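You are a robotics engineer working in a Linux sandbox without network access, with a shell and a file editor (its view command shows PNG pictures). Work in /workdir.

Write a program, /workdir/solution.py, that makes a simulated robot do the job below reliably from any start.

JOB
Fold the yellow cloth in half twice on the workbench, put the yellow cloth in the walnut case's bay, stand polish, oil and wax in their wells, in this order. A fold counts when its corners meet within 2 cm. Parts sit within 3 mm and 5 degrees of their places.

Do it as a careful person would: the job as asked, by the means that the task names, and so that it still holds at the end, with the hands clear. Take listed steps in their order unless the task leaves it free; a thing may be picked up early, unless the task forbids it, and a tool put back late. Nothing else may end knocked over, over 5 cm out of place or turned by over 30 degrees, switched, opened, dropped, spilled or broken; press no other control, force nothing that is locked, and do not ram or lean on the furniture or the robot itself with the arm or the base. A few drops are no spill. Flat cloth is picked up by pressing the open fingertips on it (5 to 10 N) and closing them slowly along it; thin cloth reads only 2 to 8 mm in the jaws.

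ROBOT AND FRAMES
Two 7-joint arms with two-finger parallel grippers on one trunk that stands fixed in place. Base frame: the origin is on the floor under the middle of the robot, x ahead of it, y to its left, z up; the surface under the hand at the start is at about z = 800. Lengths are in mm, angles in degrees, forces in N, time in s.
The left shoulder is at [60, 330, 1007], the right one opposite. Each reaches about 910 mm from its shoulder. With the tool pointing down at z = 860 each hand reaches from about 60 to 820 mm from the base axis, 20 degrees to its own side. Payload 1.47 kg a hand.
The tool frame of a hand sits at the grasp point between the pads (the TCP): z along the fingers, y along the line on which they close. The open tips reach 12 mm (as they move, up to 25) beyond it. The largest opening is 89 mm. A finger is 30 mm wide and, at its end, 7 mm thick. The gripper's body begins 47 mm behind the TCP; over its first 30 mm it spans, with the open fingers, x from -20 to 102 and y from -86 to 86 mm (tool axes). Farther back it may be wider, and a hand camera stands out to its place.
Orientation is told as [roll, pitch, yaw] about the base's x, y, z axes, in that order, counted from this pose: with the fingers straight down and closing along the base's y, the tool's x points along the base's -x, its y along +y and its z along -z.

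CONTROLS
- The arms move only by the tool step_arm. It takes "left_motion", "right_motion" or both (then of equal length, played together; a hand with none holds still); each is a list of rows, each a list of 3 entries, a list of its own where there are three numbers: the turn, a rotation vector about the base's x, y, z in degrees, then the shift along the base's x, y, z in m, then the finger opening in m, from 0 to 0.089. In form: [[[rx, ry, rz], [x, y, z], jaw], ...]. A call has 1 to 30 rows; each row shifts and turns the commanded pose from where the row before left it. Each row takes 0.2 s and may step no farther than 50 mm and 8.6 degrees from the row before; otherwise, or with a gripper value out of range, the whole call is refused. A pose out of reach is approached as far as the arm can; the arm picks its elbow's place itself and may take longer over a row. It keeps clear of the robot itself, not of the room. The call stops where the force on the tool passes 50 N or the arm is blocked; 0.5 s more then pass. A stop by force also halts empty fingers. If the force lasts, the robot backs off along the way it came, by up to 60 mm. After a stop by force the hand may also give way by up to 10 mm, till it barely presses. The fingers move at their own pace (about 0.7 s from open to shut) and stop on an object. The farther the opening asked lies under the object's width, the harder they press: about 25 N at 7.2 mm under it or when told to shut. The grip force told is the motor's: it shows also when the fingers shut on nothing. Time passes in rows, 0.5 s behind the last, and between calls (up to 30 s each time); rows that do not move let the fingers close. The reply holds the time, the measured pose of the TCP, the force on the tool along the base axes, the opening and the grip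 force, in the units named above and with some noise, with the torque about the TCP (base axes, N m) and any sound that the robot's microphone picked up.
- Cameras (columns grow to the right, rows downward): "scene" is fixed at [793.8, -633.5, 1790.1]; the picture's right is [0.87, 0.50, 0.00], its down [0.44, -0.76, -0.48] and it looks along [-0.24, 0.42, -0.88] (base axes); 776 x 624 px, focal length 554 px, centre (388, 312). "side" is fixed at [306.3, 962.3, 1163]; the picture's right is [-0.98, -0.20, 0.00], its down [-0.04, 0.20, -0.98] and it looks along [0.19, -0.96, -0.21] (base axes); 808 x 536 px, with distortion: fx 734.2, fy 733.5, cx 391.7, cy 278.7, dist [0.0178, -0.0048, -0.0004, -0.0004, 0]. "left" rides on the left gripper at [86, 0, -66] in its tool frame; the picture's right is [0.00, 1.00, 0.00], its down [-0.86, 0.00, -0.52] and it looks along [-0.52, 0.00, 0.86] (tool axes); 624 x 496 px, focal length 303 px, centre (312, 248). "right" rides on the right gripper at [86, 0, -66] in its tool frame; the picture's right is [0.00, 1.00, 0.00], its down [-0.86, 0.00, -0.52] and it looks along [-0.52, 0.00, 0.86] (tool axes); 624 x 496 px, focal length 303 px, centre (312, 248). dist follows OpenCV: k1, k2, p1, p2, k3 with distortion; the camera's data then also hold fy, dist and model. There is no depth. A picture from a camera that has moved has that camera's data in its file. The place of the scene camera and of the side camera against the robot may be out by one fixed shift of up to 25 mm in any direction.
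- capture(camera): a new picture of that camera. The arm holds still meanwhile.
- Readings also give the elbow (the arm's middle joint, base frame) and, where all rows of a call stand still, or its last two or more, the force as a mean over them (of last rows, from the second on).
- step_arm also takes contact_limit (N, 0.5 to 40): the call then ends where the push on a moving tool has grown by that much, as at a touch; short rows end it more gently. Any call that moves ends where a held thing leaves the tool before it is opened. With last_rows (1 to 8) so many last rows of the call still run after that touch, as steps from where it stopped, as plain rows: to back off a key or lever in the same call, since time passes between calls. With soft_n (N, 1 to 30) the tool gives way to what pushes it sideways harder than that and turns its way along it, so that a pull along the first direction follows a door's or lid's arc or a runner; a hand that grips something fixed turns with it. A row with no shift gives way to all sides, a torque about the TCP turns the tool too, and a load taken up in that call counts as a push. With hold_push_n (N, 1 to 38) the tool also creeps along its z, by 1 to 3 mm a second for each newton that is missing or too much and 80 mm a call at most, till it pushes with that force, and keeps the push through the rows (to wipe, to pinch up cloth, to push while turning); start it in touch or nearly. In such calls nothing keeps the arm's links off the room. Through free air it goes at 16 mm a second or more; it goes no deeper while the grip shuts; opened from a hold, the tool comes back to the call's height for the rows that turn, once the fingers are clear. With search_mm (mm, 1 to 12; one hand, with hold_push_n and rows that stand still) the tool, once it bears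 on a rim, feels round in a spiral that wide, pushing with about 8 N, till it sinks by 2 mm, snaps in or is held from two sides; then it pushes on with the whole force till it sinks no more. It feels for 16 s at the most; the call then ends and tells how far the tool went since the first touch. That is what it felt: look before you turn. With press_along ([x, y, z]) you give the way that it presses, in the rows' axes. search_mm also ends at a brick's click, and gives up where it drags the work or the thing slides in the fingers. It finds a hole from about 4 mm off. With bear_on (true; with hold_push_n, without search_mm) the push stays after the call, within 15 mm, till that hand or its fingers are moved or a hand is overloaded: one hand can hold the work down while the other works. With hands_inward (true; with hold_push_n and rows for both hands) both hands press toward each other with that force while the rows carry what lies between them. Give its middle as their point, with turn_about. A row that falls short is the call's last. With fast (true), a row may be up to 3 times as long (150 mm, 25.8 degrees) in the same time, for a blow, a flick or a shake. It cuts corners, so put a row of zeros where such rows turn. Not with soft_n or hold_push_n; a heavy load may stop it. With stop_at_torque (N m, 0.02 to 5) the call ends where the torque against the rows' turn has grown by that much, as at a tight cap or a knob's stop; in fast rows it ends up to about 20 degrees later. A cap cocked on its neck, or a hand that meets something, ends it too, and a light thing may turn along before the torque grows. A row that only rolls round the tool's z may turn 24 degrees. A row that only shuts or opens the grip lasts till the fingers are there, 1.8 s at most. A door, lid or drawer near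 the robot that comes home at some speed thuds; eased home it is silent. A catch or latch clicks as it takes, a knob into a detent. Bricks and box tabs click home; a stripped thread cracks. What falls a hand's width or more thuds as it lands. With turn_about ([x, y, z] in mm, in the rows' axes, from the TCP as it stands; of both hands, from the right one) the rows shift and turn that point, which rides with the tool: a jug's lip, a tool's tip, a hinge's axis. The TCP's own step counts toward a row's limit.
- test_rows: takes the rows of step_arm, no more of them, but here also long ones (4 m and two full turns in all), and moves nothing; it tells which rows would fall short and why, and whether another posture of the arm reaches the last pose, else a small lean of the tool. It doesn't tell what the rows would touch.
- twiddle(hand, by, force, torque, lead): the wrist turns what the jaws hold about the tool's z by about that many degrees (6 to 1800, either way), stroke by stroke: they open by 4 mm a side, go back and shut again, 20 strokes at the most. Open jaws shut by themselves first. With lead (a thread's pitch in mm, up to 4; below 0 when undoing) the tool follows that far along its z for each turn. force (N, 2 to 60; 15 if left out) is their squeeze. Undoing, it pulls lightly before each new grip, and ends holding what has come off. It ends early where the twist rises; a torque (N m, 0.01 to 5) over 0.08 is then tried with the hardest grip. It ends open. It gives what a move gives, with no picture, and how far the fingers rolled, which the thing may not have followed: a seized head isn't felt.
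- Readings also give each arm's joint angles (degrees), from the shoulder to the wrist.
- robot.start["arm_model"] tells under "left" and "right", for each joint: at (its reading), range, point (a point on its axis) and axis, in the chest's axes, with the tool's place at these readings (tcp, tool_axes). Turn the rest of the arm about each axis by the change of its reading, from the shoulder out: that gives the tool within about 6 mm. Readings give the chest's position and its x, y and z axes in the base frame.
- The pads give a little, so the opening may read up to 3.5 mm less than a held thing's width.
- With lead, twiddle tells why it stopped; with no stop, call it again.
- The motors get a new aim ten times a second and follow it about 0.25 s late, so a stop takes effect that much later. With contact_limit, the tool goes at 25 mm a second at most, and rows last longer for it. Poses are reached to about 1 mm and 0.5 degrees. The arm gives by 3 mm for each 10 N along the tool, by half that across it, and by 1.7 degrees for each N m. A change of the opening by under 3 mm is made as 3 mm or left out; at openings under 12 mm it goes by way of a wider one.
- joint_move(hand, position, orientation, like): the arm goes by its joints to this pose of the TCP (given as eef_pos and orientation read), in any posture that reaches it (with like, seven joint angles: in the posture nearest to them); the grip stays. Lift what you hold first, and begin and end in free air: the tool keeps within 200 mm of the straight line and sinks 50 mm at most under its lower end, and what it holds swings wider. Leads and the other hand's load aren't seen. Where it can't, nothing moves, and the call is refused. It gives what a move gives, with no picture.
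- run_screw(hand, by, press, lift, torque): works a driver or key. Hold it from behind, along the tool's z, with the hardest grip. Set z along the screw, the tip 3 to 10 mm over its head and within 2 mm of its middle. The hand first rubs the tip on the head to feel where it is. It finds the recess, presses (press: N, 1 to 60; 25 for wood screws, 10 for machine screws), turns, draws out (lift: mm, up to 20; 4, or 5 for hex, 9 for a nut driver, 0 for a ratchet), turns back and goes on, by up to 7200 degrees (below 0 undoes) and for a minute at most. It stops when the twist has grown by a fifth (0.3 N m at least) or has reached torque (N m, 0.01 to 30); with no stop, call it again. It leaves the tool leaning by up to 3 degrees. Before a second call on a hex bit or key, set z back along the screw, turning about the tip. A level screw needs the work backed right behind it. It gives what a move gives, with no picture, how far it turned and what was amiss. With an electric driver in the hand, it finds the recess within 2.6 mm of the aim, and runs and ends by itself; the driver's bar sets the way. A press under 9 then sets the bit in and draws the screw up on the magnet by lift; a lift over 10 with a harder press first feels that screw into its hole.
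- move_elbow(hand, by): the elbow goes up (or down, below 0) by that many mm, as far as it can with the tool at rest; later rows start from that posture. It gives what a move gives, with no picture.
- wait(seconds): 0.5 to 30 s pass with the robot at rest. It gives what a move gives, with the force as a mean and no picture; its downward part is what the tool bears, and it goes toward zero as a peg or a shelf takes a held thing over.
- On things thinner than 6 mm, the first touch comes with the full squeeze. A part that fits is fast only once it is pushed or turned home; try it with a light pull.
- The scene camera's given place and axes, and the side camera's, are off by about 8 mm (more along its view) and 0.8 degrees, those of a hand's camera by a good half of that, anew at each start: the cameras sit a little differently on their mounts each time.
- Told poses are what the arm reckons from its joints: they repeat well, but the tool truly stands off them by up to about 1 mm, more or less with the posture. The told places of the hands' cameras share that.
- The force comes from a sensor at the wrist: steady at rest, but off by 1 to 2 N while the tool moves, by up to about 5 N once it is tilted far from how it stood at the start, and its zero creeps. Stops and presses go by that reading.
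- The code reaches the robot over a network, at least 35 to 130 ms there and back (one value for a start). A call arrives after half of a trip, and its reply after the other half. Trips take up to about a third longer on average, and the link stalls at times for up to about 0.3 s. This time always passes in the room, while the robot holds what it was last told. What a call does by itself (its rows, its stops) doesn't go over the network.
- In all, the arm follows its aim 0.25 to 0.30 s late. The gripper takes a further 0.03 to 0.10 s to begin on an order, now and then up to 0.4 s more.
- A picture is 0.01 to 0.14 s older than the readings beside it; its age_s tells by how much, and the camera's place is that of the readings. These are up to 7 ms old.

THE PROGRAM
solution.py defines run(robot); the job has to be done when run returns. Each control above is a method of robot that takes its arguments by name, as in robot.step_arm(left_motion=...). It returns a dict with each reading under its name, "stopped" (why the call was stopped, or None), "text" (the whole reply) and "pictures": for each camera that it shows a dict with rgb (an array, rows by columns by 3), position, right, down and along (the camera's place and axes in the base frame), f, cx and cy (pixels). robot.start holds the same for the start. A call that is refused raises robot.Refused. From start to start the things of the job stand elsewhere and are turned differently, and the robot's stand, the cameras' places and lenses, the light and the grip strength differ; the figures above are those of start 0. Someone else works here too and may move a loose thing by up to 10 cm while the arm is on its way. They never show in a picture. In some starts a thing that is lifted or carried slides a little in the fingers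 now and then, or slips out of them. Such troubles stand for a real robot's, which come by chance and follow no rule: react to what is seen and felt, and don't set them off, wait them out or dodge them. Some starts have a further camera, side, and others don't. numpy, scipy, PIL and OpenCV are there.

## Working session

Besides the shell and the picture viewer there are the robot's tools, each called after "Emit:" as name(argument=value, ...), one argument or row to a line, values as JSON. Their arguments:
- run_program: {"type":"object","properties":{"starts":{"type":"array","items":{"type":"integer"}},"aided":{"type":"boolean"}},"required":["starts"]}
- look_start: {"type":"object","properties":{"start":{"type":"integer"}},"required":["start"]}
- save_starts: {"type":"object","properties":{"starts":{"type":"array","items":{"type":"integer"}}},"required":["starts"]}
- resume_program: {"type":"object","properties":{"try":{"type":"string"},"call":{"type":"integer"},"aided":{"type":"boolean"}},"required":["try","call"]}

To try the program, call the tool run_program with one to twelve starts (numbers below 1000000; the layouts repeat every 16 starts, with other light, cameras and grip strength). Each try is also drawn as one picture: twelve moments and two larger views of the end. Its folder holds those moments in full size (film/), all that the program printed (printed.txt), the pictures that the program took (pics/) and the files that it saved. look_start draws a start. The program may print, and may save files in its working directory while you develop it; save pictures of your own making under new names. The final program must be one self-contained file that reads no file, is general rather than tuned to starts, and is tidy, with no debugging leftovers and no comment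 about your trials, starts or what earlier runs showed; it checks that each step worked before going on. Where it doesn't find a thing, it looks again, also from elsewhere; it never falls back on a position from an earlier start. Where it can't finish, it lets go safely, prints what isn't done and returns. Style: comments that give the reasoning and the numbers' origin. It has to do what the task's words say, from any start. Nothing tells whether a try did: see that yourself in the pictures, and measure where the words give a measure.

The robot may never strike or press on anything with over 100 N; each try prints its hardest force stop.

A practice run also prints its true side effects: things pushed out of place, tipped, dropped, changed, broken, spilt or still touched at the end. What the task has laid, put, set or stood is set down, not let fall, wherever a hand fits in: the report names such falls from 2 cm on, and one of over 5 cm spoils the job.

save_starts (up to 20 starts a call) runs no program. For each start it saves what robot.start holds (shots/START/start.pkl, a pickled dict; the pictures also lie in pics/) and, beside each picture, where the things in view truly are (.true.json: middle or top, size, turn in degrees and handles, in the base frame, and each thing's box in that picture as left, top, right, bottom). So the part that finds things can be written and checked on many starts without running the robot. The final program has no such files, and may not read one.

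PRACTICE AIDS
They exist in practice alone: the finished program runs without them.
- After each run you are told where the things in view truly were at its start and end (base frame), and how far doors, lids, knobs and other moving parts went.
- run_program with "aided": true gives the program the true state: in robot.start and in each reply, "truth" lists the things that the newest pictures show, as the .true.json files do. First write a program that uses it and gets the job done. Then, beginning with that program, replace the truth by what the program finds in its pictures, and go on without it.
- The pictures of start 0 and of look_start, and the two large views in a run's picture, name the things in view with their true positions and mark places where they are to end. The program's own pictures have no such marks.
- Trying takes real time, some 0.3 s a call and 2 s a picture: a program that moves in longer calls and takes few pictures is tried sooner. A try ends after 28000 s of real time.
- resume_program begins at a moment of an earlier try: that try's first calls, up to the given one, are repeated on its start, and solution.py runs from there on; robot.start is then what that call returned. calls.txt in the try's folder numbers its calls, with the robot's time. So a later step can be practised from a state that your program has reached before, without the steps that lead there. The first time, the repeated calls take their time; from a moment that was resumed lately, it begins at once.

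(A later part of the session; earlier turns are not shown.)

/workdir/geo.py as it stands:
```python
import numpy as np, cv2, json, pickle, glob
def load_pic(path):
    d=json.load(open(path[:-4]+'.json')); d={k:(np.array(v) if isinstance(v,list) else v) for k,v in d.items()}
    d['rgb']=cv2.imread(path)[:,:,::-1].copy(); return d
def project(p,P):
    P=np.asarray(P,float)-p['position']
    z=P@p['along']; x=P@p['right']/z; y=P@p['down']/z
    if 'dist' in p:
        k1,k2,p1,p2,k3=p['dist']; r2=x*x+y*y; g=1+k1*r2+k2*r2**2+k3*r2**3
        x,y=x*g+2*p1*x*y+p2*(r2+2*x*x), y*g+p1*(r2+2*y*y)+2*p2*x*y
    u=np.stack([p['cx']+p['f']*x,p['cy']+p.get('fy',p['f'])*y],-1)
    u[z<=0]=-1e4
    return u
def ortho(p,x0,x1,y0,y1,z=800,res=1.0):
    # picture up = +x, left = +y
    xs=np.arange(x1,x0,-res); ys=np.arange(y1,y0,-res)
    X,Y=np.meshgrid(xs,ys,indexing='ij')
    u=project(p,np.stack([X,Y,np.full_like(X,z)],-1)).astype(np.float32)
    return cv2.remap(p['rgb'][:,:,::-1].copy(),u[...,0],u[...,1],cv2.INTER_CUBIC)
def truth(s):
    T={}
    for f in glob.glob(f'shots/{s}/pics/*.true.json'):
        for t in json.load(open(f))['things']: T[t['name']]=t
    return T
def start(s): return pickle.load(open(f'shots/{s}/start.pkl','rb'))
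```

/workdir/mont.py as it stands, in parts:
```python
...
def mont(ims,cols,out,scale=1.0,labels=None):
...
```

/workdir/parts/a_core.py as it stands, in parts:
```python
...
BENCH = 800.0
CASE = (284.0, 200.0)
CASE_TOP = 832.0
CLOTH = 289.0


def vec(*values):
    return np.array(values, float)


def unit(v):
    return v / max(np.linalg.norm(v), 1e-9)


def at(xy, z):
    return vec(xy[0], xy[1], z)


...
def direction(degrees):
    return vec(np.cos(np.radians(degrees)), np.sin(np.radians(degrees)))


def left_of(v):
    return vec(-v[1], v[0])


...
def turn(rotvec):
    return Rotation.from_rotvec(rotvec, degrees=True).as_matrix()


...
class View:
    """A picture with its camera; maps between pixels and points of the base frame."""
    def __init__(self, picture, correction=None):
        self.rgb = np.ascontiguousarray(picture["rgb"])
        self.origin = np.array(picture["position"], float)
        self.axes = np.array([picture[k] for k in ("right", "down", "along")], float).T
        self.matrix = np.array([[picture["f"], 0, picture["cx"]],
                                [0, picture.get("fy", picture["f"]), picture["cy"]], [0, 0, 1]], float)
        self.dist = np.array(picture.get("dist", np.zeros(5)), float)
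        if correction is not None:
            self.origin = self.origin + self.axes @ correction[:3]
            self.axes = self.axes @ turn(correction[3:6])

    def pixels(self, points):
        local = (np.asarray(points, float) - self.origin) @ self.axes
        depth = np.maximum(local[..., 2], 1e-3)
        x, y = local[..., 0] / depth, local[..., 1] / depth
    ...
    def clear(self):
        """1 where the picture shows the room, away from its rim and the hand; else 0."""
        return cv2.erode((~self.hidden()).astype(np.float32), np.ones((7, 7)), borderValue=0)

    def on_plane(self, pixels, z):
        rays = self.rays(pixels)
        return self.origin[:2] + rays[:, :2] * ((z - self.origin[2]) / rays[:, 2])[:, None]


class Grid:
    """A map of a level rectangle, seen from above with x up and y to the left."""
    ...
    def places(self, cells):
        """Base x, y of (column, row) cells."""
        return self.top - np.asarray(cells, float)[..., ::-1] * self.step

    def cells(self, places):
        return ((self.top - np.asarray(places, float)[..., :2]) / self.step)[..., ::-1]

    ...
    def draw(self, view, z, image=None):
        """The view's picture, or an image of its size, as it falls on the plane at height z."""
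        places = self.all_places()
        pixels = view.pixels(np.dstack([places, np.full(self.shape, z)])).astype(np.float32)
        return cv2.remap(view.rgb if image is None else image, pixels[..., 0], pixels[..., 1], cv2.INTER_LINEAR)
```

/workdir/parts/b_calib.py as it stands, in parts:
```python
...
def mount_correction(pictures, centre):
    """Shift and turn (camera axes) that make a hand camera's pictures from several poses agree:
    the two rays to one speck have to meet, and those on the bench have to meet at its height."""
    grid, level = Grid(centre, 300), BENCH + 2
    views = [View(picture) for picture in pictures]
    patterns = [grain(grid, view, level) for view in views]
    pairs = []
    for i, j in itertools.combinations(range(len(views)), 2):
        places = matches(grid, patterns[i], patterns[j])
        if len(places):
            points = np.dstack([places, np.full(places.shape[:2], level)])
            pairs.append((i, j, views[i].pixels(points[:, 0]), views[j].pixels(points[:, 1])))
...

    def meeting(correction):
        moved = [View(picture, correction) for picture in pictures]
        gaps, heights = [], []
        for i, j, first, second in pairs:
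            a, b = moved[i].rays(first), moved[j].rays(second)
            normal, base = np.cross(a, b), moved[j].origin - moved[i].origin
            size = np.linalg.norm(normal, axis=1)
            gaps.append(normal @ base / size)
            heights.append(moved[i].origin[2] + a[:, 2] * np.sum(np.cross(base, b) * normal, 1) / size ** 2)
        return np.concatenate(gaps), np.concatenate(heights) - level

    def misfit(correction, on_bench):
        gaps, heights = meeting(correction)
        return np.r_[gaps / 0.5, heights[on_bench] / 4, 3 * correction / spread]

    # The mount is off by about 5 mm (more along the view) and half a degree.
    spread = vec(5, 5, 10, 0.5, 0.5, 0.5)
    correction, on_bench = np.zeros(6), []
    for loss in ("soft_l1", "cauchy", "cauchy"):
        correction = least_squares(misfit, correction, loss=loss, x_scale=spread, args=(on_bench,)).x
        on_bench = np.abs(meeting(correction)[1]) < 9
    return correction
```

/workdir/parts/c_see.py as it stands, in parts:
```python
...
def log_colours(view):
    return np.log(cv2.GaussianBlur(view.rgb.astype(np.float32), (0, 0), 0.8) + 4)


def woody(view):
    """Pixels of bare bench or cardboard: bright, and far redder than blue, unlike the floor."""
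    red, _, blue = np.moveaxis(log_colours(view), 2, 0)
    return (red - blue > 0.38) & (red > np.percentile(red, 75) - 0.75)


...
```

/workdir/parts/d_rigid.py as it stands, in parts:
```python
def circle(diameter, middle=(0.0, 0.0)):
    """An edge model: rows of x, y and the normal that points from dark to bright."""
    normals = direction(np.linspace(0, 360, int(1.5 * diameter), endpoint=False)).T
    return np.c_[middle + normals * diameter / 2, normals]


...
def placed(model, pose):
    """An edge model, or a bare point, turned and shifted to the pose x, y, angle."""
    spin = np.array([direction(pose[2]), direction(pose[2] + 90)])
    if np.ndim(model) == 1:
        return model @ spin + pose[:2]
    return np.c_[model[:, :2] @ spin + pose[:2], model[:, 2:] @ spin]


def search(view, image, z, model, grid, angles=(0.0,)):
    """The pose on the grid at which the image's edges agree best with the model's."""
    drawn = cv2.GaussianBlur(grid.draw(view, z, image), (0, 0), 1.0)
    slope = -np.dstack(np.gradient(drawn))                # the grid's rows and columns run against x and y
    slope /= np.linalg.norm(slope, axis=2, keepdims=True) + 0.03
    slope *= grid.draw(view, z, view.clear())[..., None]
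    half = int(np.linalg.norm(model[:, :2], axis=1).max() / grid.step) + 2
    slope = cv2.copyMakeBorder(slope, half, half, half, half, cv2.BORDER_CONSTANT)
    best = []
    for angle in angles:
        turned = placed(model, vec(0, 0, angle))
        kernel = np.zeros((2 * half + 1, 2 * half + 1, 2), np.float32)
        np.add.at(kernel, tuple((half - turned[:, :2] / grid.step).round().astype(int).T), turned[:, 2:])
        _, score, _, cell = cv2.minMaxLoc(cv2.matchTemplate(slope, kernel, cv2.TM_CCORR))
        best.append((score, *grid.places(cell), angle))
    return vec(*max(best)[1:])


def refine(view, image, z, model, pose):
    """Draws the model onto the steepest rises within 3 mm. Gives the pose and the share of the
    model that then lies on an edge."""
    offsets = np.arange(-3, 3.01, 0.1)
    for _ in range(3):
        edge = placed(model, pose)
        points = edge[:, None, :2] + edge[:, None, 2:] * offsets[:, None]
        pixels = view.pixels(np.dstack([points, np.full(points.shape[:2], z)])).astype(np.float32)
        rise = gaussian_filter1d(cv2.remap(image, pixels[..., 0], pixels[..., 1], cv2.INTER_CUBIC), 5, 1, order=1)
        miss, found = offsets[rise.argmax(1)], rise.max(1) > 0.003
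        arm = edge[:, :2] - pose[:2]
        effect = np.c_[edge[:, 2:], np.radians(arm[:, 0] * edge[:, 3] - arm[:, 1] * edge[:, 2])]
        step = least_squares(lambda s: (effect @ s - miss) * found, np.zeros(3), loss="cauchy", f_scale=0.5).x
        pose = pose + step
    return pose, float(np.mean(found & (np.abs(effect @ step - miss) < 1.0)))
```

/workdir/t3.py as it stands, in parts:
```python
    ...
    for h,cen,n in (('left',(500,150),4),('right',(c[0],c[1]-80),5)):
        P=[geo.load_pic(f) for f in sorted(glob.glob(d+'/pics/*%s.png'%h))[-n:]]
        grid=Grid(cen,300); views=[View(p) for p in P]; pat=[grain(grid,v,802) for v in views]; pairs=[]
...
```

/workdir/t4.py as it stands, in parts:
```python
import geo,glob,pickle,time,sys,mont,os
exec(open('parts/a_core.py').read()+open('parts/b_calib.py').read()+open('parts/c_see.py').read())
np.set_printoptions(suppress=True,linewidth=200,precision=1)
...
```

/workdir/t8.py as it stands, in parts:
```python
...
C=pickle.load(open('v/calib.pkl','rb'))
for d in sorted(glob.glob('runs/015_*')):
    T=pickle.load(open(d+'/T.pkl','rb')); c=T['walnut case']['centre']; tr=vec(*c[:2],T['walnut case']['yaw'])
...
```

View /workdir/v/a.png

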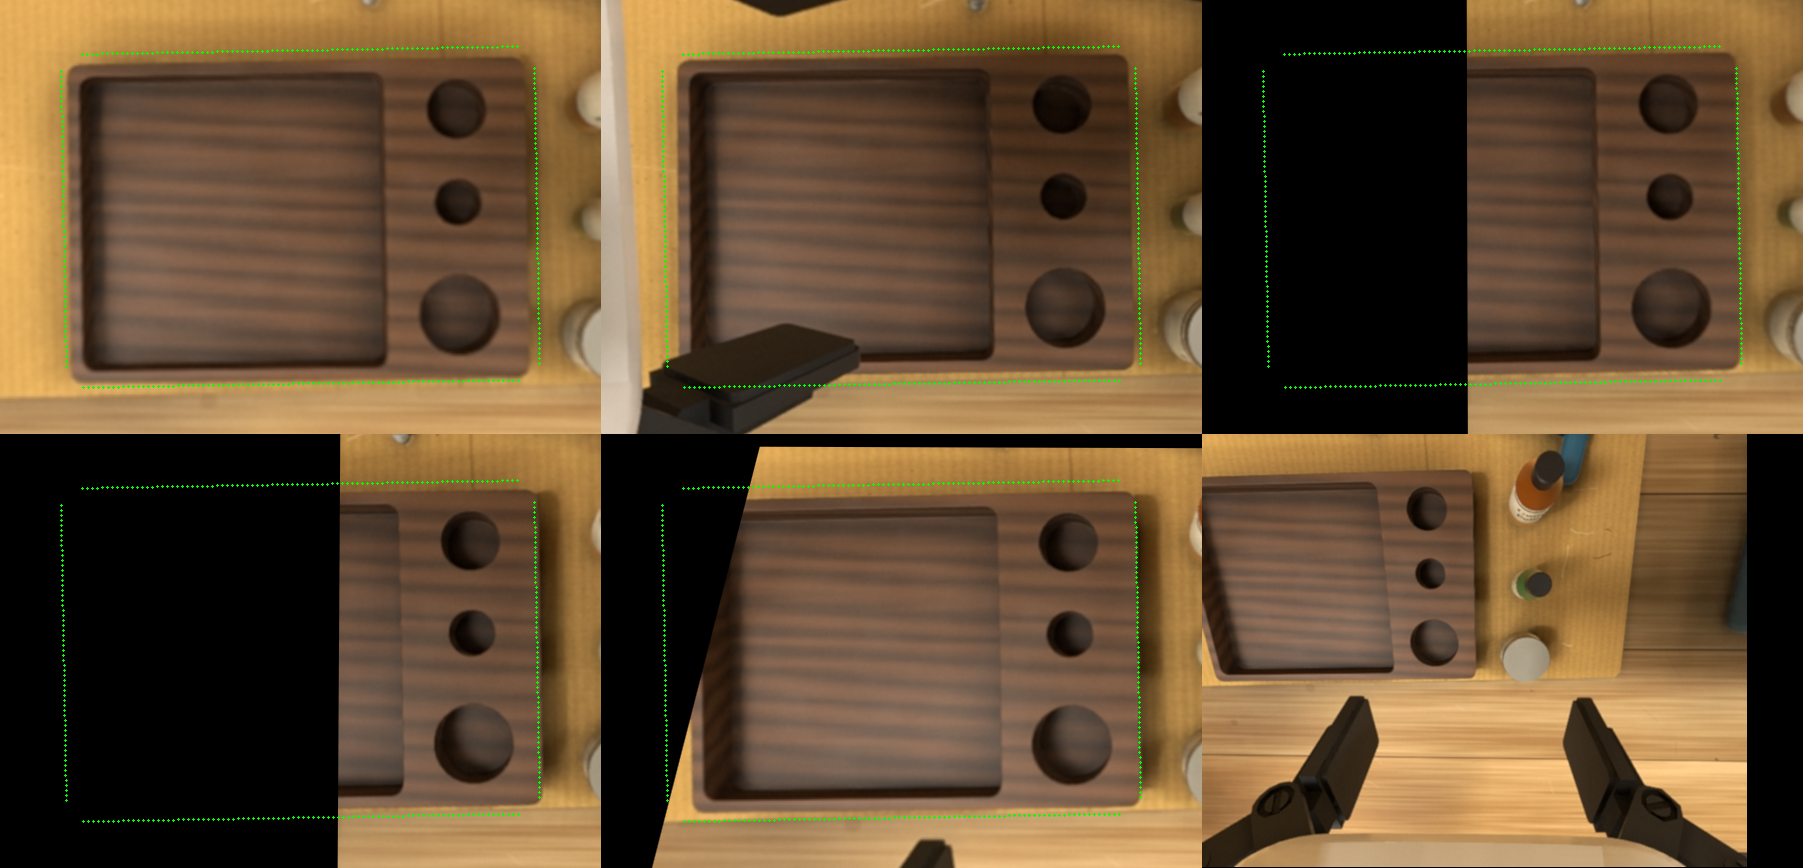

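```bash
cd /workdir && python3 - <<'E'
import geo,pickle
for s in range(16):
    T=geo.truth(s); c=T['walnut case']; b=T["walnut case's bay"]
    print(s,'x0',T['workbench']['top'][0]-260,c['centre'],c['size'],c['yaw'],b['size'],[ (T[k]['size'][0],T[k]['size'][2]) for k in ('guitar polish bottle','fretboard oil bottle','fret wax tin') if k in T],T['yellow cloth']['centre'][:2])
E
```

```text
0 x0 200.0 [558.0, -314.0, 818.0] [284.0, 200.0, 28.0] -92.0 [190.0, 184.0] [(35.0, 100.0), (27.0, 85.0), (48.0, 37.0)] [577.0, 200.0]
1 x0 200.0 [561.0, -265.0, 818.0] [284.0, 200.0, 28.0] -93.0 [190.0, 184.0] [(35.0, 100.0), (27.0, 85.0), (48.0, 37.0)] [592.0, 291.0]
2 x0 250.0 [621.0, -224.0, 818.0] [284.0, 200.0, 28.0] -91.0 [190.0, 184.0] [(35.0, 100.0), (27.0, 85.0), (48.0, 37.0)] [652.0, 329.0]
3 x0 200.0 [579.0, -224.0, 818.0] [284.0, 200.0, 28.0] -90.0 [190.0, 184.0] [(35.0, 100.0), (27.0, 85.0), (48.0, 37.0)] [605.0, 319.0]
4 x0 250.0 [618.0, -76.0, 818.0] [284.0, 200.0, 28.0] -89.0 [190.0, 184.0] [(35.0, 100.0), (27.0, 85.0), (48.0, 37.0)] [609.0, 487.0]
5 x0 250.0 [621.0, -350.0, 818.0] [284.0, 200.0, 28.0] -91.0 [190.0, 184.0] [(35.0, 100.0), (27.0, 85.0), (48.0, 37.0)] [669.0, 200.0]
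6 x0 250.0 [614.0, -223.0, 818.0] [284.0, 200.0, 28.0] -90.0 [190.0, 184.0] [(35.0, 100.0), (27.0, 85.0), (48.0, 37.0)] [651.0, 343.0]
7 x0 250.0 [617.0, -308.0, 818.0] [284.0, 200.0, 28.0] -91.0 [190.0, 184.0] [(35.0, 100.0), (27.0, 85.0), (48.0, 37.0)] [602.0, 224.0]
8 x0 200.0 [563.0, -283.0, 818.0] [284.0, 200.0, 28.0] -91.0 [190.0, 184.0] [(35.0, 100.0), (27.0, 85.0), (48.0, 37.0)] [575.0, 291.0]
9 x0 300.0 [657.0, -362.0, 818.0] [284.0, 200.0, 28.0] -92.0 [190.0, 184.0] [(35.0, 100.0), (27.0, 85.0), (48.0, 37.0)] [680.0, 196.0]
10 x0 200.0 [572.0, -280.0, 818.0] [284.0, 200.0, 28.0] -90.0 [190.0, 184.0] [(35.0, 100.0), (27.0, 85.0), (48.0, 37.0)] [561.0, 266.0]
11 x0 250.0 [626.0, -217.0, 818.0] [284.0, 200.0, 28.0] -91.0 [190.0, 184.0] [(35.0, 100.0), (27.0, 85.0), (48.0, 37.0)] [626.0, 340.0]
12 x0 200.0 [570.0, -357.0, 818.0] [284.0, 200.0, 28.0] -91.0 [190.0, 184.0] [(35.0, 100.0), (27.0, 85.0), (48.0, 37.0)] [585.0, 186.0]
13 x0 250.0 [613.0, -206.0, 818.0] [284.0, 200.0, 28.0] -93.0 [190.0, 184.0] [(35.0, 100.0), (27.0, 85.0), (48.0, 37.0)] [637.0, 355.0]
14 x0 250.0 [602.0, -232.0, 818.0] [284.0, 200.0, 28.0] -93.0 [190.0, 184.0] [(35.0, 100.0), (27.0, 85.0), (48.0, 37.0)] [618.0, 313.0]
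15 x0 200.0 [557.0, -251.0, 818.0] [284.0, 200.0, 28.0] -92.0 [190.0, 184.0] [(35.0, 100.0), (27.0, 85.0), (48.0, 37.0)] [593.0, 286.0]
```

```bash
cd /workdir && cat > t9.py <<'E'
import geo,glob,pickle,time,sys,mont,json
exec(''.join(open(f'parts/{p}.py').read() for p in ('a_core','b_calib','c_see','d_rigid')))
np.set_printoptions(suppress=True,linewidth=200,precision=1)
C=pickle.load(open('v/calib.pkl','rb'))
for d in ('runs/015_start4','runs/015_start16','runs/015_start9'):
  T=pickle.load(open(d+'/T.pkl','rb')); c=T['walnut case']['centre']; tr=vec(*c[:2],T['walnut case']['yaw']); print(d)
  for f in sorted(glob.glob(d+'/pics/*right.png'))[-5:]:
    p=geo.load_pic(f); v=View(p); im=np.ascontiguousarray(log_colours(v)[...,0]); out=[]
    for D,w in ((37,(99,67.5)),(29,(99,10)),(50,(99,-60))):
        k=1 if d[-1]!='4' else .94
        q=search(v,im,832,circle(D*k),Grid(placed(vec(*w),tr),14,0.5)); q,s=refine(v,im,832,circle(D*k),q); out.append(q[:2])
    print('   h %.0f'%(v.origin[2]-832),'wells dist %.1f %.1f'%(np.linalg.norm(out[0]-out[1]),np.linalg.norm(out[0]-out[2])),out[1]-placed(vec(99,10),tr))
E
python3 t9.py; python3 - <<'E'
import pickle
for s in (4,16): 
    T=pickle.load(open(f'/workdir/runs/015_start{s}/T.pkl','rb')); print(T['walnut case'],T['fret wax tin'])
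E
```

```text
runs/015_start4
   h 377 wells dist 55.9 123.5 [-2.5  3.9]
   h 260 wells dist 55.2 138.8 [0.9 1.4]
   h 264 wells dist 55.6 137.3 [ 0.6 -1.8]
   h 256 wells dist 55.4 121.8 [-0.8 -4.3]
   h 257 wells dist 55.2 139.0 [-1.5 -2.5]
runs/015_start16
   h 379 wells dist 58.6 145.4 [ 3.9 -4.9]
   h 265 wells dist 59.3 109.5 [-3.5 -3.3]
   h 268 wells dist 58.7 145.5 [3.6 2.6]
   h 260 wells dist 59.3 147.0 [3.7 2.8]
   h 260 wells dist 59.5 147.7 [ 3.4 -3.1]
runs/015_start9
   h 380 wells dist 58.6 143.4 [1.1 1.1]
   h 265 wells dist 58.1 143.7 [ 2.8 -2. ]
   h 268 wells dist 57.9 143.3 [-1.1  0.5]
   h 258 wells dist 57.8 142.7 [-1.5  0.2]
   h 259 wells dist 56.2 140.9 [1.9 1.2]
{'name': 'walnut case', 'centre': [618.0, -76.0, 818.0], 'size': [284.0, 200.0, 28.0], 'yaw': -89.0, 'tilt': 0, 'foot_top_z': [804.0, 832.0]} {'name': 'fret wax tin', 'centre': [545.0, -273.0, 822.0], 'size': [48.0, 48.0, 37.0], 'yaw': -89.0, 'tilt': 0, 'foot_top_z': [804.0, 841.0]}
{'name': 'walnut case', 'centre': [558.0, -314.0, 818.0], 'size': [284.0, 200.0, 28.0], 'yaw': -92.0, 'tilt': 0, 'foot_top_z': [804.0, 832.0]} {'name': 'fret wax tin', 'centre': [473.0, -506.0, 822.0], 'size': [48.0, 48.0, 37.0], 'yaw': -92.0, 'tilt': 0, 'foot_top_z': [804.0, 841.0]}
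```

```bash
cd /workdir && python3 - <<'E'
s=open('parts/d_rigid.py').read()
old=s[s.index('def search'):s.index('def refine')]
new='''def search(view, image, z, model, near, reach, step, angles=(0.0,)):
    """The pose within reach of `near` at which the image's edges agree best with the model's."""
    half = int(np.linalg.norm(model[:, :2], axis=1).max() / step) + 2
    grid = Grid(near, reach + half * step, step)
    drawn = cv2.GaussianBlur(grid.draw(view, z, image), (0, 0), 1.0)
    slope = -np.dstack(np.gradient(drawn))                # the grid's rows and columns run against x and y
    slope *= (grid.draw(view, z, view.clear()) / (np.linalg.norm(slope, axis=2) + 0.04))[..., None]
    best = []
    for angle in angles:
        turned = placed(model, vec(0, 0, angle))
        kernel = np.zeros((2 * half + 1, 2 * half + 1, 2), np.float32)
        np.add.at(kernel, tuple((half - turned[:, :2] / step).round().astype(int).T), turned[:, 2:])
        _, score, _, cell = cv2.minMaxLoc(cv2.matchTemplate(slope, kernel, cv2.TM_CCORR))
        best.append((score, *grid.places(np.add(cell, half)), angle))
    return vec(*max(best)[1:])


'''
open('parts/d_rigid.py','w').write(s.replace(old,new))
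E
sed -i 's/Grid(placed(vec(\*w),tr),14,0.5))/placed(vec(*w),tr),14,0.5)/' t9.py; python3 t9.py
```

```text
runs/015_start4
   h 377 wells dist 55.9 123.5 [-2.5  3.8]
   h 260 wells dist 55.2 122.1 [0.9 1.4]
   h 264 wells dist 55.6 122.5 [ 0.6 -1.8]
   h 256 wells dist 55.4 121.8 [-0.8 -4.2]
   h 257 wells dist 55.2 121.6 [-1.5 -2.5]
runs/015_start16
   h 379 wells dist 58.6 129.3 [ 3.9 -4.9]
   h 265 wells dist 59.3 130.7 [-3.5 -3.3]
   h 268 wells dist 58.8 129.7 [3.6 2.6]
   h 260 wells dist 59.3 130.5 [3.7 2.8]
   h 260 wells dist 59.5 130.8 [ 3.4 -3.1]
runs/015_start9
   h 380 wells dist 58.6 127.8 [1.1 1.3]
   h 265 wells dist 58.2 128.1 [ 2.7 -1.9]
   h 268 wells dist 57.9 127.5 [-1.1  0.5]
   h 258 wells dist 57.9 127.5 [-1.5  0.2]
   h 259 wells dist 57.9 127.5 [1.9 1.2]
```

```bash
cd /workdir && python3 - <<'E'
s=open('parts/b_calib.py').read()
old=s[s.index('    def meeting'):]
new='''    # The mount is off by about 5 mm (more along the view) and half a degree.
    spread = vec(5, 5, 10, 0.5, 0.5, 0.5)

    def misfit(correction):
        moved = [View(picture, correction) for picture in pictures]
        gaps = [moved[i].on_plane(first, level) - moved[j].on_plane(second, level) for i, j, first, second in pairs]
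        return np.r_[np.linalg.norm(np.vstack(gaps), axis=1), 2 * correction / spread]

    correction = np.zeros(6)
    for loss in ("soft_l1", "cauchy"):
        correction = least_squares(misfit, correction, loss=loss, x_scale=spread).x
    return correction
'''
s=s.replace(old,new).replace('''agree:
    the two rays to one speck have to meet, and those on the bench have to meet at its height."""''','''agree
    on where the specks of the bench and of the 4 mm cardboard on it lie."""''')
open('parts/b_calib.py','w').write(s)
E
cat > t6.py <<'E'
import geo,glob,pickle,time,sys,mont
src=''.join(open(f'parts/{p}.py').read() for p in ('a_core','b_calib','c_see','d_rigid'))
src=src.replace("    return correction\n","    g_=misfit(correction)[:-6]; print('      n',len(g_),np.percentile(g_,[25,50,75,90]),[(i,j,len(a)) for i,j,a,b in pairs])\n    return correction\n")
exec(src)
np.set_printoptions(suppress=True,linewidth=200,precision=1)
W=(((99,67.5),37.2),((99,10),29.2),((99,-60.3),50.2))
M=np.vstack([box(vec(284,200)),box(vec(190,184),vec(-40,0))]+[circle(D,vec(*w)) for w,D in W])
C={}
for d in sorted(glob.glob('runs/015_*')):
    T=pickle.load(open(d+'/T.pkl','rb')); c=T['walnut case']['centre']; tr=vec(*c[:2],T['walnut case']['yaw'])
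    print(d)
    for h,cen,n in (('left',(500,150),4),('right',(c[0],c[1]-80),5)):
        P=[geo.load_pic(f) for f in sorted(glob.glob(d+'/pics/*%s.png'%h))[-n:]]
        t=time.time(); k=C[d,h]=mount_correction(P,cen); out=[]
        for p in (P if h=='right' else []):
            v=View(p,k); im=np.ascontiguousarray(log_colours(v)[...,0])
            q=search(v,im,832,M,c,100,2.0,np.arange(-100,-79,2)); q,s=refine(v,im,832,M,q); out+=[q-tr,round(s,2)]
        print('  ',h[0],k,*out)
pickle.dump(C,open('v/calib.pkl','wb'))
E
python3 t6.py
```

```text
runs/015_start16
      n 475 [0.7 1.4 2.4 7.2] [(0, 1, 73), (0, 2, 84), (0, 3, 94), (1, 2, 95), (1, 3, 61), (2, 3, 68)]
   l [ 2.   0.3 -1.4  0.5  0.  -0.5]
      n 455 [0.5 0.7 0.9 1.4] [(0, 1, 19), (0, 2, 49), (0, 3, 46), (0, 4, 37), (1, 2, 78), (1, 3, 52), (1, 4, 10), (2, 3, 69), (2, 4, 27), (3, 4, 68)]
   r [-4.2  0.5  5.5 -0.2  0.   0.3] [ 1.3  0.7 -0.6] 0.91 [ 1.8  0.3 -0.6] 0.84 [ 1.2  0.1 -0.7] 0.6 [ 1.3 -0.9 -0.6] 0.45 [ 2.1 -0.1 -0.8] 0.71
runs/015_start21
      n 498 [0.4 0.7 2.1 8. ] [(0, 1, 78), (0, 2, 83), (0, 3, 97), (1, 2, 98), (1, 3, 65), (2, 3, 77)]
   l [-3.6  1.8 -1.9  0.2 -0.4 -0.5]
      n 328 [0.5 0.9 1.3 3.5] [(0, 1, 36), (0, 2, 40), (0, 3, 28), (0, 4, 26), (1, 2, 47), (1, 3, 34), (1, 4, 11), (2, 3, 39), (2, 4, 14), (3, 4, 53)]
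   r [-2.7  1.7 -3.2  0.   0.2  0.3] [0.  0.1 0.3] 0.69 [ 0.3 -0.7  0.3] 0.65 [-0.5 -0.4  0.4] 0.54 [-0.2 -1.4  0.4] 0.37 [-0.1 -1.4  0.2] 0.52
runs/015_start28
      n 479 [0.7 1.  1.8 8.2] [(0, 1, 75), (0, 2, 82), (0, 3, 89), (1, 2, 101), (1, 3, 67), (2, 3, 65)]
   l [-3.  -1.6 -9.1 -0.3  0.1 -0.5]
      n 400 [0.4 0.5 0.8 1.6] [(0, 1, 30), (0, 2, 45), (0, 3, 38), (0, 4, 31), (1, 2, 65), (1, 3, 39), (1, 4, 5), (2, 3, 58), (2, 4, 19), (3, 4, 70)]
   r [ 2.8  0.5 -2.5 -0.3 -0.5  0.3] [-0.2 -1.2  0.3] 0.65 [ 0.3 -1.2  0.4] 0.55 [-0.1 -1.3  0.4] 0.44 [-0.1 -2.3  0.4] 0.35 [-0.1 -2.7  0.3] 0.49
runs/015_start35
      n 289 [0.5 0.9 1.5 3.1] [(0, 1, 53), (0, 2, 45), (0, 3, 47), (1, 2, 58), (1, 3, 48), (2, 3, 38)]
   l [-9.5  0.3 -9.2  0.2  0.  -0.2]
      n 489 [0.5 0.8 1.3 2.4] [(0, 1, 35), (0, 2, 59), (0, 3, 48), (0, 4, 39), (1, 2, 85), (1, 3, 55), (1, 4, 8), (2, 3, 71), (2, 4, 22), (3, 4, 67)]
   r [-2.9 -0.4  9.4  0.  -0.   0.9] [ 0.5 -1.5  0.2] 0.9 [ 1.  -2.   0.1] 0.79 [ 0.7 -2.5  0. ] 0.6 [ 0.7 -3.   0.1] 0.45 [ 1. -3.  0.] 0.7
runs/015_start4
      n 245 [0.4 0.8 1.1 1.4] [(0, 1, 44), (0, 2, 34), (0, 3, 42), (1, 2, 54), (1, 3, 39), (2, 3, 32)]
   l [ 0.7  0.6 -0.6 -0.4  0.7  0. ]
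      n 396 [1.  1.7 2.5 5.7] [(0, 1, 36), (0, 2, 48), (0, 3, 35), (0, 4, 28), (1, 2, 67), (1, 3, 41), (1, 4, 6), (2, 3, 58), (2, 4, 20), (3, 4, 57)]
   r [  0.7   7.7 -15.7   0.8  -0.2  -0.3] [0.2 2.6 0.1] 0.67 [0.5 2.  0.3] 0.49 [-1.2 -0.6  0.7] 0.41 [-3.2 -0.2  0.9] 0.29 [-0.1 -3.5  0.6] 0.47
runs/015_start9
      n 344 [ 0.5  0.9  5.1 10.8] [(0, 1, 56), (0, 2, 57), (0, 3, 58), (1, 2, 79), (1, 3, 46), (2, 3, 48)]
   l [ 3.5  0.2 -5.5  0.  -0.  -0.8]
      n 382 [0.3 0.5 0.9 2.6] [(0, 1, 21), (0, 2, 45), (0, 3, 31), (0, 4, 27), (1, 2, 69), (1, 3, 46), (1, 4, 12), (2, 3, 43), (2, 4, 20), (3, 4, 68)]
   r [ 2.7  1.   1.3  0.  -0.  -0.3] [0.6 0.3 0.3] 0.77 [ 0.5 -0.2  0.4] 0.74 [ 0.5 -0.3  0.5] 0.51 [ 0.3 -1.4  0.4] 0.38 [ 0.3 -1.3  0.4] 0.53
```

```bash
cd /workdir && cat > t8.py <<'E'
import geo,glob,pickle,time,sys,mont
src=''.join(open(f'parts/{p}.py').read() for p in ('a_core','b_calib','c_see','d_rigid'))
src=src.replace("            self.axes = self.axes @ turn(correction[3:6])\n","            self.axes = self.axes @ turn(correction[3:6])\n            if len(correction)>6: self.matrix[0,0]*=1+correction[6]/100; self.matrix[1,1]*=1+correction[6]/100\n            if len(correction)>7: self.dist[0]+=correction[7]/100\n            if len(correction)>8: self.matrix[:2,2]+=correction[8:10]\n")
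src=src.replace("spread = vec(5, 5, 10, 0.5, 0.5, 0.5)","spread = vec(5, 5, 10, 0.5, 0.5, 0.5,3,5,5,5)[:N]").replace("correction = np.zeros(6)","correction = np.zeros(N)")
src=src.replace("    return correction\n","    g_=misfit(correction)[:-N]; print('      ',N,correction,np.percentile(g_,[25,50,75,90])); global PAIRS; PAIRS=pairs\n    return correction\n")
exec(src)
np.set_printoptions(suppress=True,linewidth=200,precision=1)
for d in ('runs/015_start16','runs/015_start35','runs/015_start4'):
    T=pickle.load(open(d+'/T.pkl','rb')); c=T['walnut case']['centre']
    P=[geo.load_pic(f) for f in sorted(glob.glob(d+'/pics/*right.png'))[-5:]]; print(d)
    for N in (10,8,7,6): k=mount_correction(P,(c[0],c[1]-80))
V=[View(p,k) for p in P]
for i,j,a,b in PAIRS:
    g=V[i].on_plane(a,802)-V[j].on_plane(b,802); print(i,j,len(a),np.median(g,0),np.median(np.abs(g-np.median(g,0)),0))
E
python3 t8.py; grep -E "^#1[0-9] t" runs/015_start4/log.txt | cut -c1-120; grep -i -A3 "joint" runs/015_start4/calls.txt | head -3
```

```text
runs/015_start16
       10 [-6.  -0.7  8.4 -0.3 -0.1  0.2 -0.3 -0.1 -3.1 -0.4] [0.3 0.4 0.6 1.1]
       8 [-3.5  0.1 10.3 -0.2 -0.1  0.4 -1.2 -0.1] [0.3 0.6 0.9 1.3]
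       7 [-3.5  0.2 10.2 -0.2 -0.1  0.4 -1.3] [0.3 0.6 0.9 1.3]
       6 [-4.2  0.5  5.5 -0.2  0.   0.3] [0.5 0.7 0.9 1.4]
runs/015_start35
       10 [-5.3 -0.8  9.9 -0.1 -0.1  0.8  0.3 -0.1 -3.3  1.1] [0.4 0.6 1.  2.2]
       8 [-2.7 -0.2 11.6  0.1 -0.1  1.  -0.8  0.3] [0.4 0.8 1.2 2.3]
       7 [-2.6 -0.6 11.8  0.  -0.1  1.  -0.7] [0.4 0.8 1.2 2.3]
       6 [-2.9 -0.4  9.4  0.  -0.   0.9] [0.5 0.8 1.3 2.4]
runs/015_start4
       10 [ 3.3  7.9 -5.5  0.8 -0.6  0.2 -3.4  0.3  0.7  0.7] [0.5 1.3 2.3 4.8]
       8 [ 2.8  7.6 -5.3  0.9 -0.6  0.1 -3.4  0.4] [0.5 1.3 2.4 4.8]
       7 [ 3.1  7.2 -5.1  0.8 -0.7  0.1 -3.3] [0.6 1.3 2.3 4.7]
       6 [  0.7   7.7 -15.7   0.8  -0.2  -0.3] [1.  1.7 2.5 5.7]
0 1 36 [-0.1  1.1] [1. 1.]
0 2 48 [-0.9  1. ] [0.7 0.6]
0 3 35 [0.6 0.3] [0.8 0.4]
0 4 28 [0.9 0.8] [0.5 0.3]
1 2 67 [-1.6  0.2] [1.2 0.4]
1 3 41 [-0.4 -0.9] [0.8 0.3]
1 4 6 [ 1.8 -9.1] [0.5 6.5]
2 3 58 [ 1.6 -1. ] [0.3 0.4]
2 4 20 [0.9 0. ] [0.6 0.9]
3 4 57 [-0.6 -0.4] [0.5 0.7]
#11 t=24.3(5s) l[351.2, 400.1, 1101.3] [0, 0, -180] F[-0.1, -0.2, 0.3] w88.8 g0| 
#12 t=27.1(6s) r[556.4, -75.3, 1123.1] [0, 17, 180] F[-0.1, 0.4, 0.5] w88.8 g0| 
#14 t=30.6(6s) r[619.0, -55.1, 992.6] [-8, 31, 86] F[-0.2, 0.0, -0.3] w88.8 g0| 
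#16 t=36.9(10s) r[618.2, -180.1, 1030.9] [0, 0, -90] F[-0.6, -0.1, 0.1] w88.8 g0| 
#18 t=38.3(3s) r[618.2, -284.1, 1001.0] [0, 17, -90] F[-0.6, -0.6, 0.1] w88.8 g0| 
```

```bash
cd /workdir && mkdir -p old && mv parts/b_calib.py old/ && cat > parts/d_rigid.py <<'E'


def circle(diameter, middle=(0.0, 0.0)):
    """An edge model: rows of x, y and the normal that points from dark to bright."""
    normals = direction(np.linspace(0, 360, int(1.5 * diameter), endpoint=False)).T
    return np.c_[middle + normals * diameter / 2, normals]


def box(size, middle=(0.0, 0.0)):
    sides = []
    for normal in (vec(1, 0), vec(0, 1), vec(-1, 0), vec(0, -1)):
        half = abs(left_of(normal) @ size) / 2 - 10       # short of the rounded corners
        points = middle + normal * size / 2 + np.outer(np.arange(-half, half, 3.0), left_of(normal))
        sides.append(np.c_[points, np.tile(normal, (len(points), 1))])
    return np.vstack(sides)


def placed(model, pose):
    """An edge model, or a bare point, at the pose x, y, angle, scale."""
    spin = np.array([direction(pose[2]), direction(pose[2] + 90)])
    if np.ndim(model) == 1:
        return pose[3] * np.asarray(model) @ spin + pose[:2]
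    return np.c_[pose[3] * model[:, :2] @ spin + pose[:2], model[:, 2:] @ spin]


def search(view, image, z, model, near, reach, step, angles, scales):
    """The pose within reach of `near` at which the image's edges agree best with the model's."""
    half = int(max(scales) * np.linalg.norm(model[:, :2], axis=1).max() / step) + 2
    grid = Grid(near, reach + half * step, step)
    drawn = cv2.GaussianBlur(grid.draw(view, z, image), (0, 0), 1.0)
    slope = -np.dstack(np.gradient(drawn))                # the grid's rows and columns run against x and y
    slope *= (grid.draw(view, z, view.clear()) / (np.linalg.norm(slope, axis=2) + 0.03))[..., None]
    best = []
    for angle, scale in itertools.product(angles, scales):
        turned = placed(model, vec(0, 0, angle, scale))
        kernel = np.zeros((2 * half + 1, 2 * half + 1, 2), np.float32)
        np.add.at(kernel, tuple((half - turned[:, :2] / step).round().astype(int).T), turned[:, 2:])
        _, score, _, cell = cv2.minMaxLoc(cv2.matchTemplate(slope, kernel, cv2.TM_CCORR))
        best.append((score, *grid.places(np.add(cell, half)), angle, scale))
    return vec(*max(best)[1:])


Fit = namedtuple("Fit", "pose share model pixels")


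def fit_edges(view, image, z, model, near, reach, step=1.0, angles=(0.0,), scales=(1.0,)):
    """Finds a model in the plane z and draws it onto the steepest rises within 3 mm. The fit
    holds the share of the model that then lies on an edge, those rows, and their pixels."""
    image = (image / np.percentile(np.abs(image), 75)).astype(np.float32)
    pose = search(view, image, z, model, near, reach, step, angles, scales)
    offsets, clear = np.linspace(-3, 3, 61), view.clear()
    for _ in range(3):
        edge = placed(model, pose)
        points = edge[:, None, :2] + edge[:, None, 2:] * offsets[:, None]
        pixels = view.pixels(np.dstack([points, np.full(points.shape[:2], z)])).astype(np.float32)
        rise = gaussian_filter1d(cv2.remap(image, pixels, None, cv2.INTER_CUBIC), 6, 1, order=1)
        steepest = (np.arange(len(edge)), rise.argmax(1))
        found = (rise.max(1) > 0.0012) & cv2.remap(clear, pixels, None, cv2.INTER_NEAREST).all(1)

        def misses(new, start=pose):
            return np.r_[found * np.sum((points[steepest] - placed(model, new)[:, :2]) * edge[:, 2:], 1),
                         (new - start) * vec(0.1, 0.1, 0.3, 10)]

        pose = least_squares(misses, pose, loss="cauchy", f_scale=0.5, x_scale=vec(1, 1, 1, 0.01)).x
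    found &= np.abs(misses(pose)[:-4]) < 1.0
    return Fit(pose, found.mean(), model[found], pixels[steepest][found])


def fit_case(view, near, reach, angles):
    """The case's outer rim, bay and wells are all darker inside, most clearly in red light.
    A camera that is off along its view sees the case up to 5 % too large or too small."""
    model = np.vstack([box(CASE), box(BAY, BAY_MIDDLE)] + [circle(part.well, part.seat) for part in PARTS])
    return fit_edges(view, view.rgb[..., 0], CASE_TOP, model, near, reach, 2.0, angles, (0.96, 1.0, 1.04))


def calibrate(views, fits):
    """Shift and turn of a hand camera on its mount (camera axes) with which all its views show
    the case in one place and at its true size; also that place."""
    # The mount is off by about 5 mm (more along the view) and half a degree.
    spread = vec(5, 5, 10, 0.5, 0.5, 0.5)

    def misses(guess):
        gaps = []
        for view, fit in zip(views, fits):
            edge = placed(fit.model, vec(*guess[6:], 1))
            seen = View(view.picture, guess[:6]).on_plane(fit.pixels, CASE_TOP)
            gaps.append(np.sum((seen - edge[:, :2]) * edge[:, 2:], 1))
        return np.r_[np.concatenate(gaps) / 0.5, 3 * guess[:6] / spread]

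    best = least_squares(misses, np.r_[np.zeros(6), fits[-1].pose[:3]], loss="soft_l1", x_scale="jac").x
    return best[:6], vec(*best[6:], 1)
E
python3 - <<'E'
s=open('parts/a_core.py').read()
s=s.replace('''CASE = (284.0, 200.0)
CASE_TOP = 832.0
CLOTH = 289.0
''','''CLOTH = 289.0
# The case's own frame: first along its length toward the wells, then away from the robot.
CASE, BAY, BAY_MIDDLE = np.array([284.0, 200.0]), np.array([190.0, 184.0]), np.array([-40.0, 0.0])
CASE_TOP, CASE_FLOOR = 832.0, 812.0
Part = namedtuple("Part", "name width height cap well seat")
PARTS = (Part("polish", 35.0, 100.0, 24.0, 37.4, (99.0, 67.6)),
         Part("oil", 27.0, 85.0, 20.0, 29.4, (99.0, 9.8)),
         Part("wax", 48.0, 37.0, 48.0, 50.4, (99.0, -60.4)))
''').replace('''        self.rgb = np.ascontiguousarray(picture["rgb"])''','''        self.picture, self.rgb = picture, np.ascontiguousarray(picture["rgb"])''')
open('parts/a_core.py','w').write(s)
E
cat > t6.py <<'E'
import geo,glob,pickle,time,sys,mont
exec(''.join(open(f'parts/{p}.py').read() for p in ('a_core','c_see','d_rigid')))
np.set_printoptions(suppress=True,linewidth=200,precision=2)
C={};R=[]
for d in sorted(glob.glob('runs/015_*')):
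    T=pickle.load(open(d+'/T.pkl','rb')); c=T['walnut case']['centre']; tr=vec(*c[:2],T['walnut case']['yaw'],1)
    V=[View(geo.load_pic(f)) for f in sorted(glob.glob(d+'/pics/*right.png'))[-5:]]
    t=time.time(); F=[fit_case(v,c,40,np.arange(-98,-83,2)) for v in V]
    k,p=calibrate(V,F); k3,p3=calibrate(V[:3],F[:3]); C[d]=k
    print(d,[round(f.share,2) for f in F],[round(f.pose[3],3) for f in F],k,p-tr,'\n       ',k3,p3-tr,round(time.time()-t,1))
    for v in V[3:]:
        v=View(v.picture,k); S=np.array([direction(p[2]),direction(p[2]+90)])
        W=[fit_edges(v,v.rgb[...,0],832,circle(q.well),placed(q.seat,p),8,0.5) for q in PARTS]
        R.append([[*(S@(w.pose[:2]-p[:2])),w.pose[3]*q.well,w.share] for w,q in zip(W,PARTS)])
print(np.mean(R,0),np.std(R,0))
pickle.dump(C,open('v/calib.pkl','wb'))
E
python3 t6.py
```

```text
runs/015_start16 [np.float64(0.97), np.float64(0.55), np.float64(0.6), np.float64(0.45), np.float64(0.71)] [np.float64(1.014), np.float64(1.019), np.float64(1.014), np.float64(1.02), np.float64(1.022)] [-4.88 -0.46  4.7  -0.45  0.32 -0.1 ] [ 0.6  -0.11 -0.19  0.  ] 
        [-4.43  0.03  4.96 -0.33  0.18  0.09] [ 0.89  0.12 -0.36  0.  ] 0.8
runs/015_start21 [np.float64(0.89), np.float64(0.5), np.float64(0.62), np.float64(0.46), np.float64(0.71)] [np.float64(0.988), np.float64(0.981), np.float64(0.981), np.float64(0.979), np.float64(0.98)] [-3.28  1.49 -5.41 -0.09  0.32  0.39] [-0.51 -0.46  0.43  0.  ] 
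        [-3.31  1.36 -4.84 -0.09  0.34  0.37] [-0.5  -0.38  0.46  0.  ] 0.7
runs/015_start28 [np.float64(0.93), np.float64(0.53), np.float64(0.61), np.float64(0.47), np.float64(0.71)] [np.float64(0.987), np.float64(0.983), np.float64(0.979), np.float64(0.98), np.float64(0.973)] [ 2.47  1.62 -5.56 -0.2  -0.49  0.46] [-0.53 -1.27  0.39  0.  ] 
        [ 2.76  1.1  -5.2  -0.3  -0.46  0.25] [-0.83 -1.23  0.61  0.  ] 0.7
runs/015_start35 [np.float64(0.95), np.float64(0.56), np.float64(0.61), np.float64(0.46), np.float64(0.71)] [np.float64(1.026), np.float64(1.032), np.float64(1.03), np.float64(1.035), np.float64(1.036)] [-3.74 -1.71  8.21 -0.24  0.26  0.64] [ 0.02 -2.4   0.48  0.  ] 
        [-3.91 -1.88  8.64 -0.23  0.29  0.69] [ 0.1  -2.27  0.46  0.  ] 0.7
runs/015_start4 [np.float64(0.88), np.float64(0.55), np.float64(0.63), np.float64(0.47), np.float64(0.76)] [np.float64(0.964), np.float64(0.952), np.float64(0.955), np.float64(0.95), np.float64(0.946)] [ -0.91   3.76 -13.79   0.34   0.22  -0.14] [0.07 0.1  0.21 0.  ] 
        [ -4.14   2.56 -13.15   0.07   0.95  -0.79] [-0.89 -0.19  1.02  0.  ] 0.8
runs/015_start9 [np.float64(0.94), np.float64(0.53), np.float64(0.62), np.float64(0.45), np.float64(0.72)] [np.float64(1.001), np.float64(1.0), np.float64(0.995), np.float64(0.996), np.float64(0.995)] [ 1.71  1.47 -0.55  0.04  0.08 -0.03] [ 0.47 -0.38  0.27  0.  ] 
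        [ 1.12  1.07 -0.04 -0.03  0.23 -0.19] [ 0.23 -0.3   0.45  0.  ] 0.7
[[ 99.41  67.76  37.39   1.  ]
 [ 99.32   9.67  29.38   1.  ]
 [ 99.24 -60.34  50.58   1.  ]] [[0.17 0.18 0.1  0.  ]
 [0.18 0.24 0.13 0.01]
 [0.21 0.26 0.13 0.  ]]
```

```bash
cd /workdir && sed -i 's/(99.0, 67.6)/(99.3, 67.7)/; s/(99.0, 9.8)/(99.3, 9.7)/; s/50.4, (99.0, -60.4)/50.5, (99.3, -60.3)/' parts/a_core.py && cat > t7.py <<'E'
import geo,glob,pickle,time,sys,mont
exec(''.join(open(f'parts/{p}.py').read() for p in ('a_core','c_see','d_rigid')))
np.set_printoptions(suppress=True,linewidth=200,precision=2)
C=pickle.load(open('v/calib.pkl','rb')); ims=[]; N=('guitar polish bottle','fretboard oil bottle','fret wax tin')
for d in sorted(C):
    T=pickle.load(open(d+'/T.pkl','rb'))
    v=View(geo.load_pic(sorted(glob.glob(d+'/pics/*right.png'))[-1]),C[d]); L=log_colours(v); w=woody(v); base=np.median(L[w],0); out=[]
    for n,q in zip(N,PARTS):
        c=vec(*T[n]['centre'][:2]); z=804+q.height
        im=-v.rgb[...,2].astype(float) if q.name=='wax' else v.rgb[...,:2].max(2)
        f=fit_edges(v,im,z,circle(q.cap),c,15,0.5,scales=(0.9,1,1.1)); out+=[q.name,f.pose[:2]-c,round(f.pose[3]*q.cap,1),round(f.share,2)]
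        G=Grid(c,40,0.4); a=G.draw(v,z)[:,:,::-1].copy()
        for p in G.cells(placed(f.model,f.pose)[:,:2]): a[int(p[1]),int(p[0])]=(255,0,255)
        ims.append(a)
        s=at(c+(unit(v.origin[:2]-c)*(q.width/2-3) if q.name!='wax' else 0),z-(26 if q.name!='wax' else 0)); px=v.pixels(s).astype(int); l=L[px[1],px[0]]-base
        out+=['col',vec(l[0],l[0]-l[1],l[0]-l[2])]
    print(d[-7:],*out)
mont.mont(ims,9,'v/a.png',1)
E
python3 t7.py
```

```text
start16 polish [-3.04  0.1 ] 26.1 0.67 col [-0.25  0.38  0.99] oil [0.98 0.84] 19.4 1.0 col [-1.05 -0.6  -0.44] wax [0.59 0.56] 47.3 0.97 col [ 0.   -0.22 -0.68]
start21 polish [-3.56  1.34] 23.6 0.61 col [-0.17  0.36  1.11] oil [-0.61  0.34] 19.2 1.0 col [-0.98 -0.55 -0.32] wax [-0.72  0.78] 47.3 0.99 col [-0.05 -0.21 -0.57]
start28 polish [-3.4   0.83] 22.6 0.67 col [-0.28  0.38  1.03] oil [-1.11 -0.42] 19.2 0.97 col [-0.97 -0.5  -0.3 ] wax [-1.18 -0.79] 47.1 1.0 col [-0.04 -0.22 -0.62]
start35 polish [-13.54   9.08] 28.4 0.47 col [-0.27  0.37  1.01] oil [ 0.54 -0.75] 19.4 1.0 col [-1.02 -0.6  -0.41] wax [ 0.21 -1.66] 47.3 1.0 col [ 0.01 -0.22 -0.68]
_start4 polish [-2.06  2.88] 23.0 0.64 col [-0.22  0.36  1.09] oil [-0.3   1.26] 19.2 0.97 col [-0.9  -0.57 -0.35] wax [-0.65  0.94] 47.7 0.97 col [ 0.01 -0.22 -0.56]
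_start9 polish [-1.81  1.45] 22.5 0.61 col [-0.19  0.38  1.03] oil [0.33 0.8 ] 19.2 0.97 col [-0.96 -0.51 -0.29] wax [0.37 0.83] 47.2 0.93 col [ 0.09 -0.23 -0.65]
```

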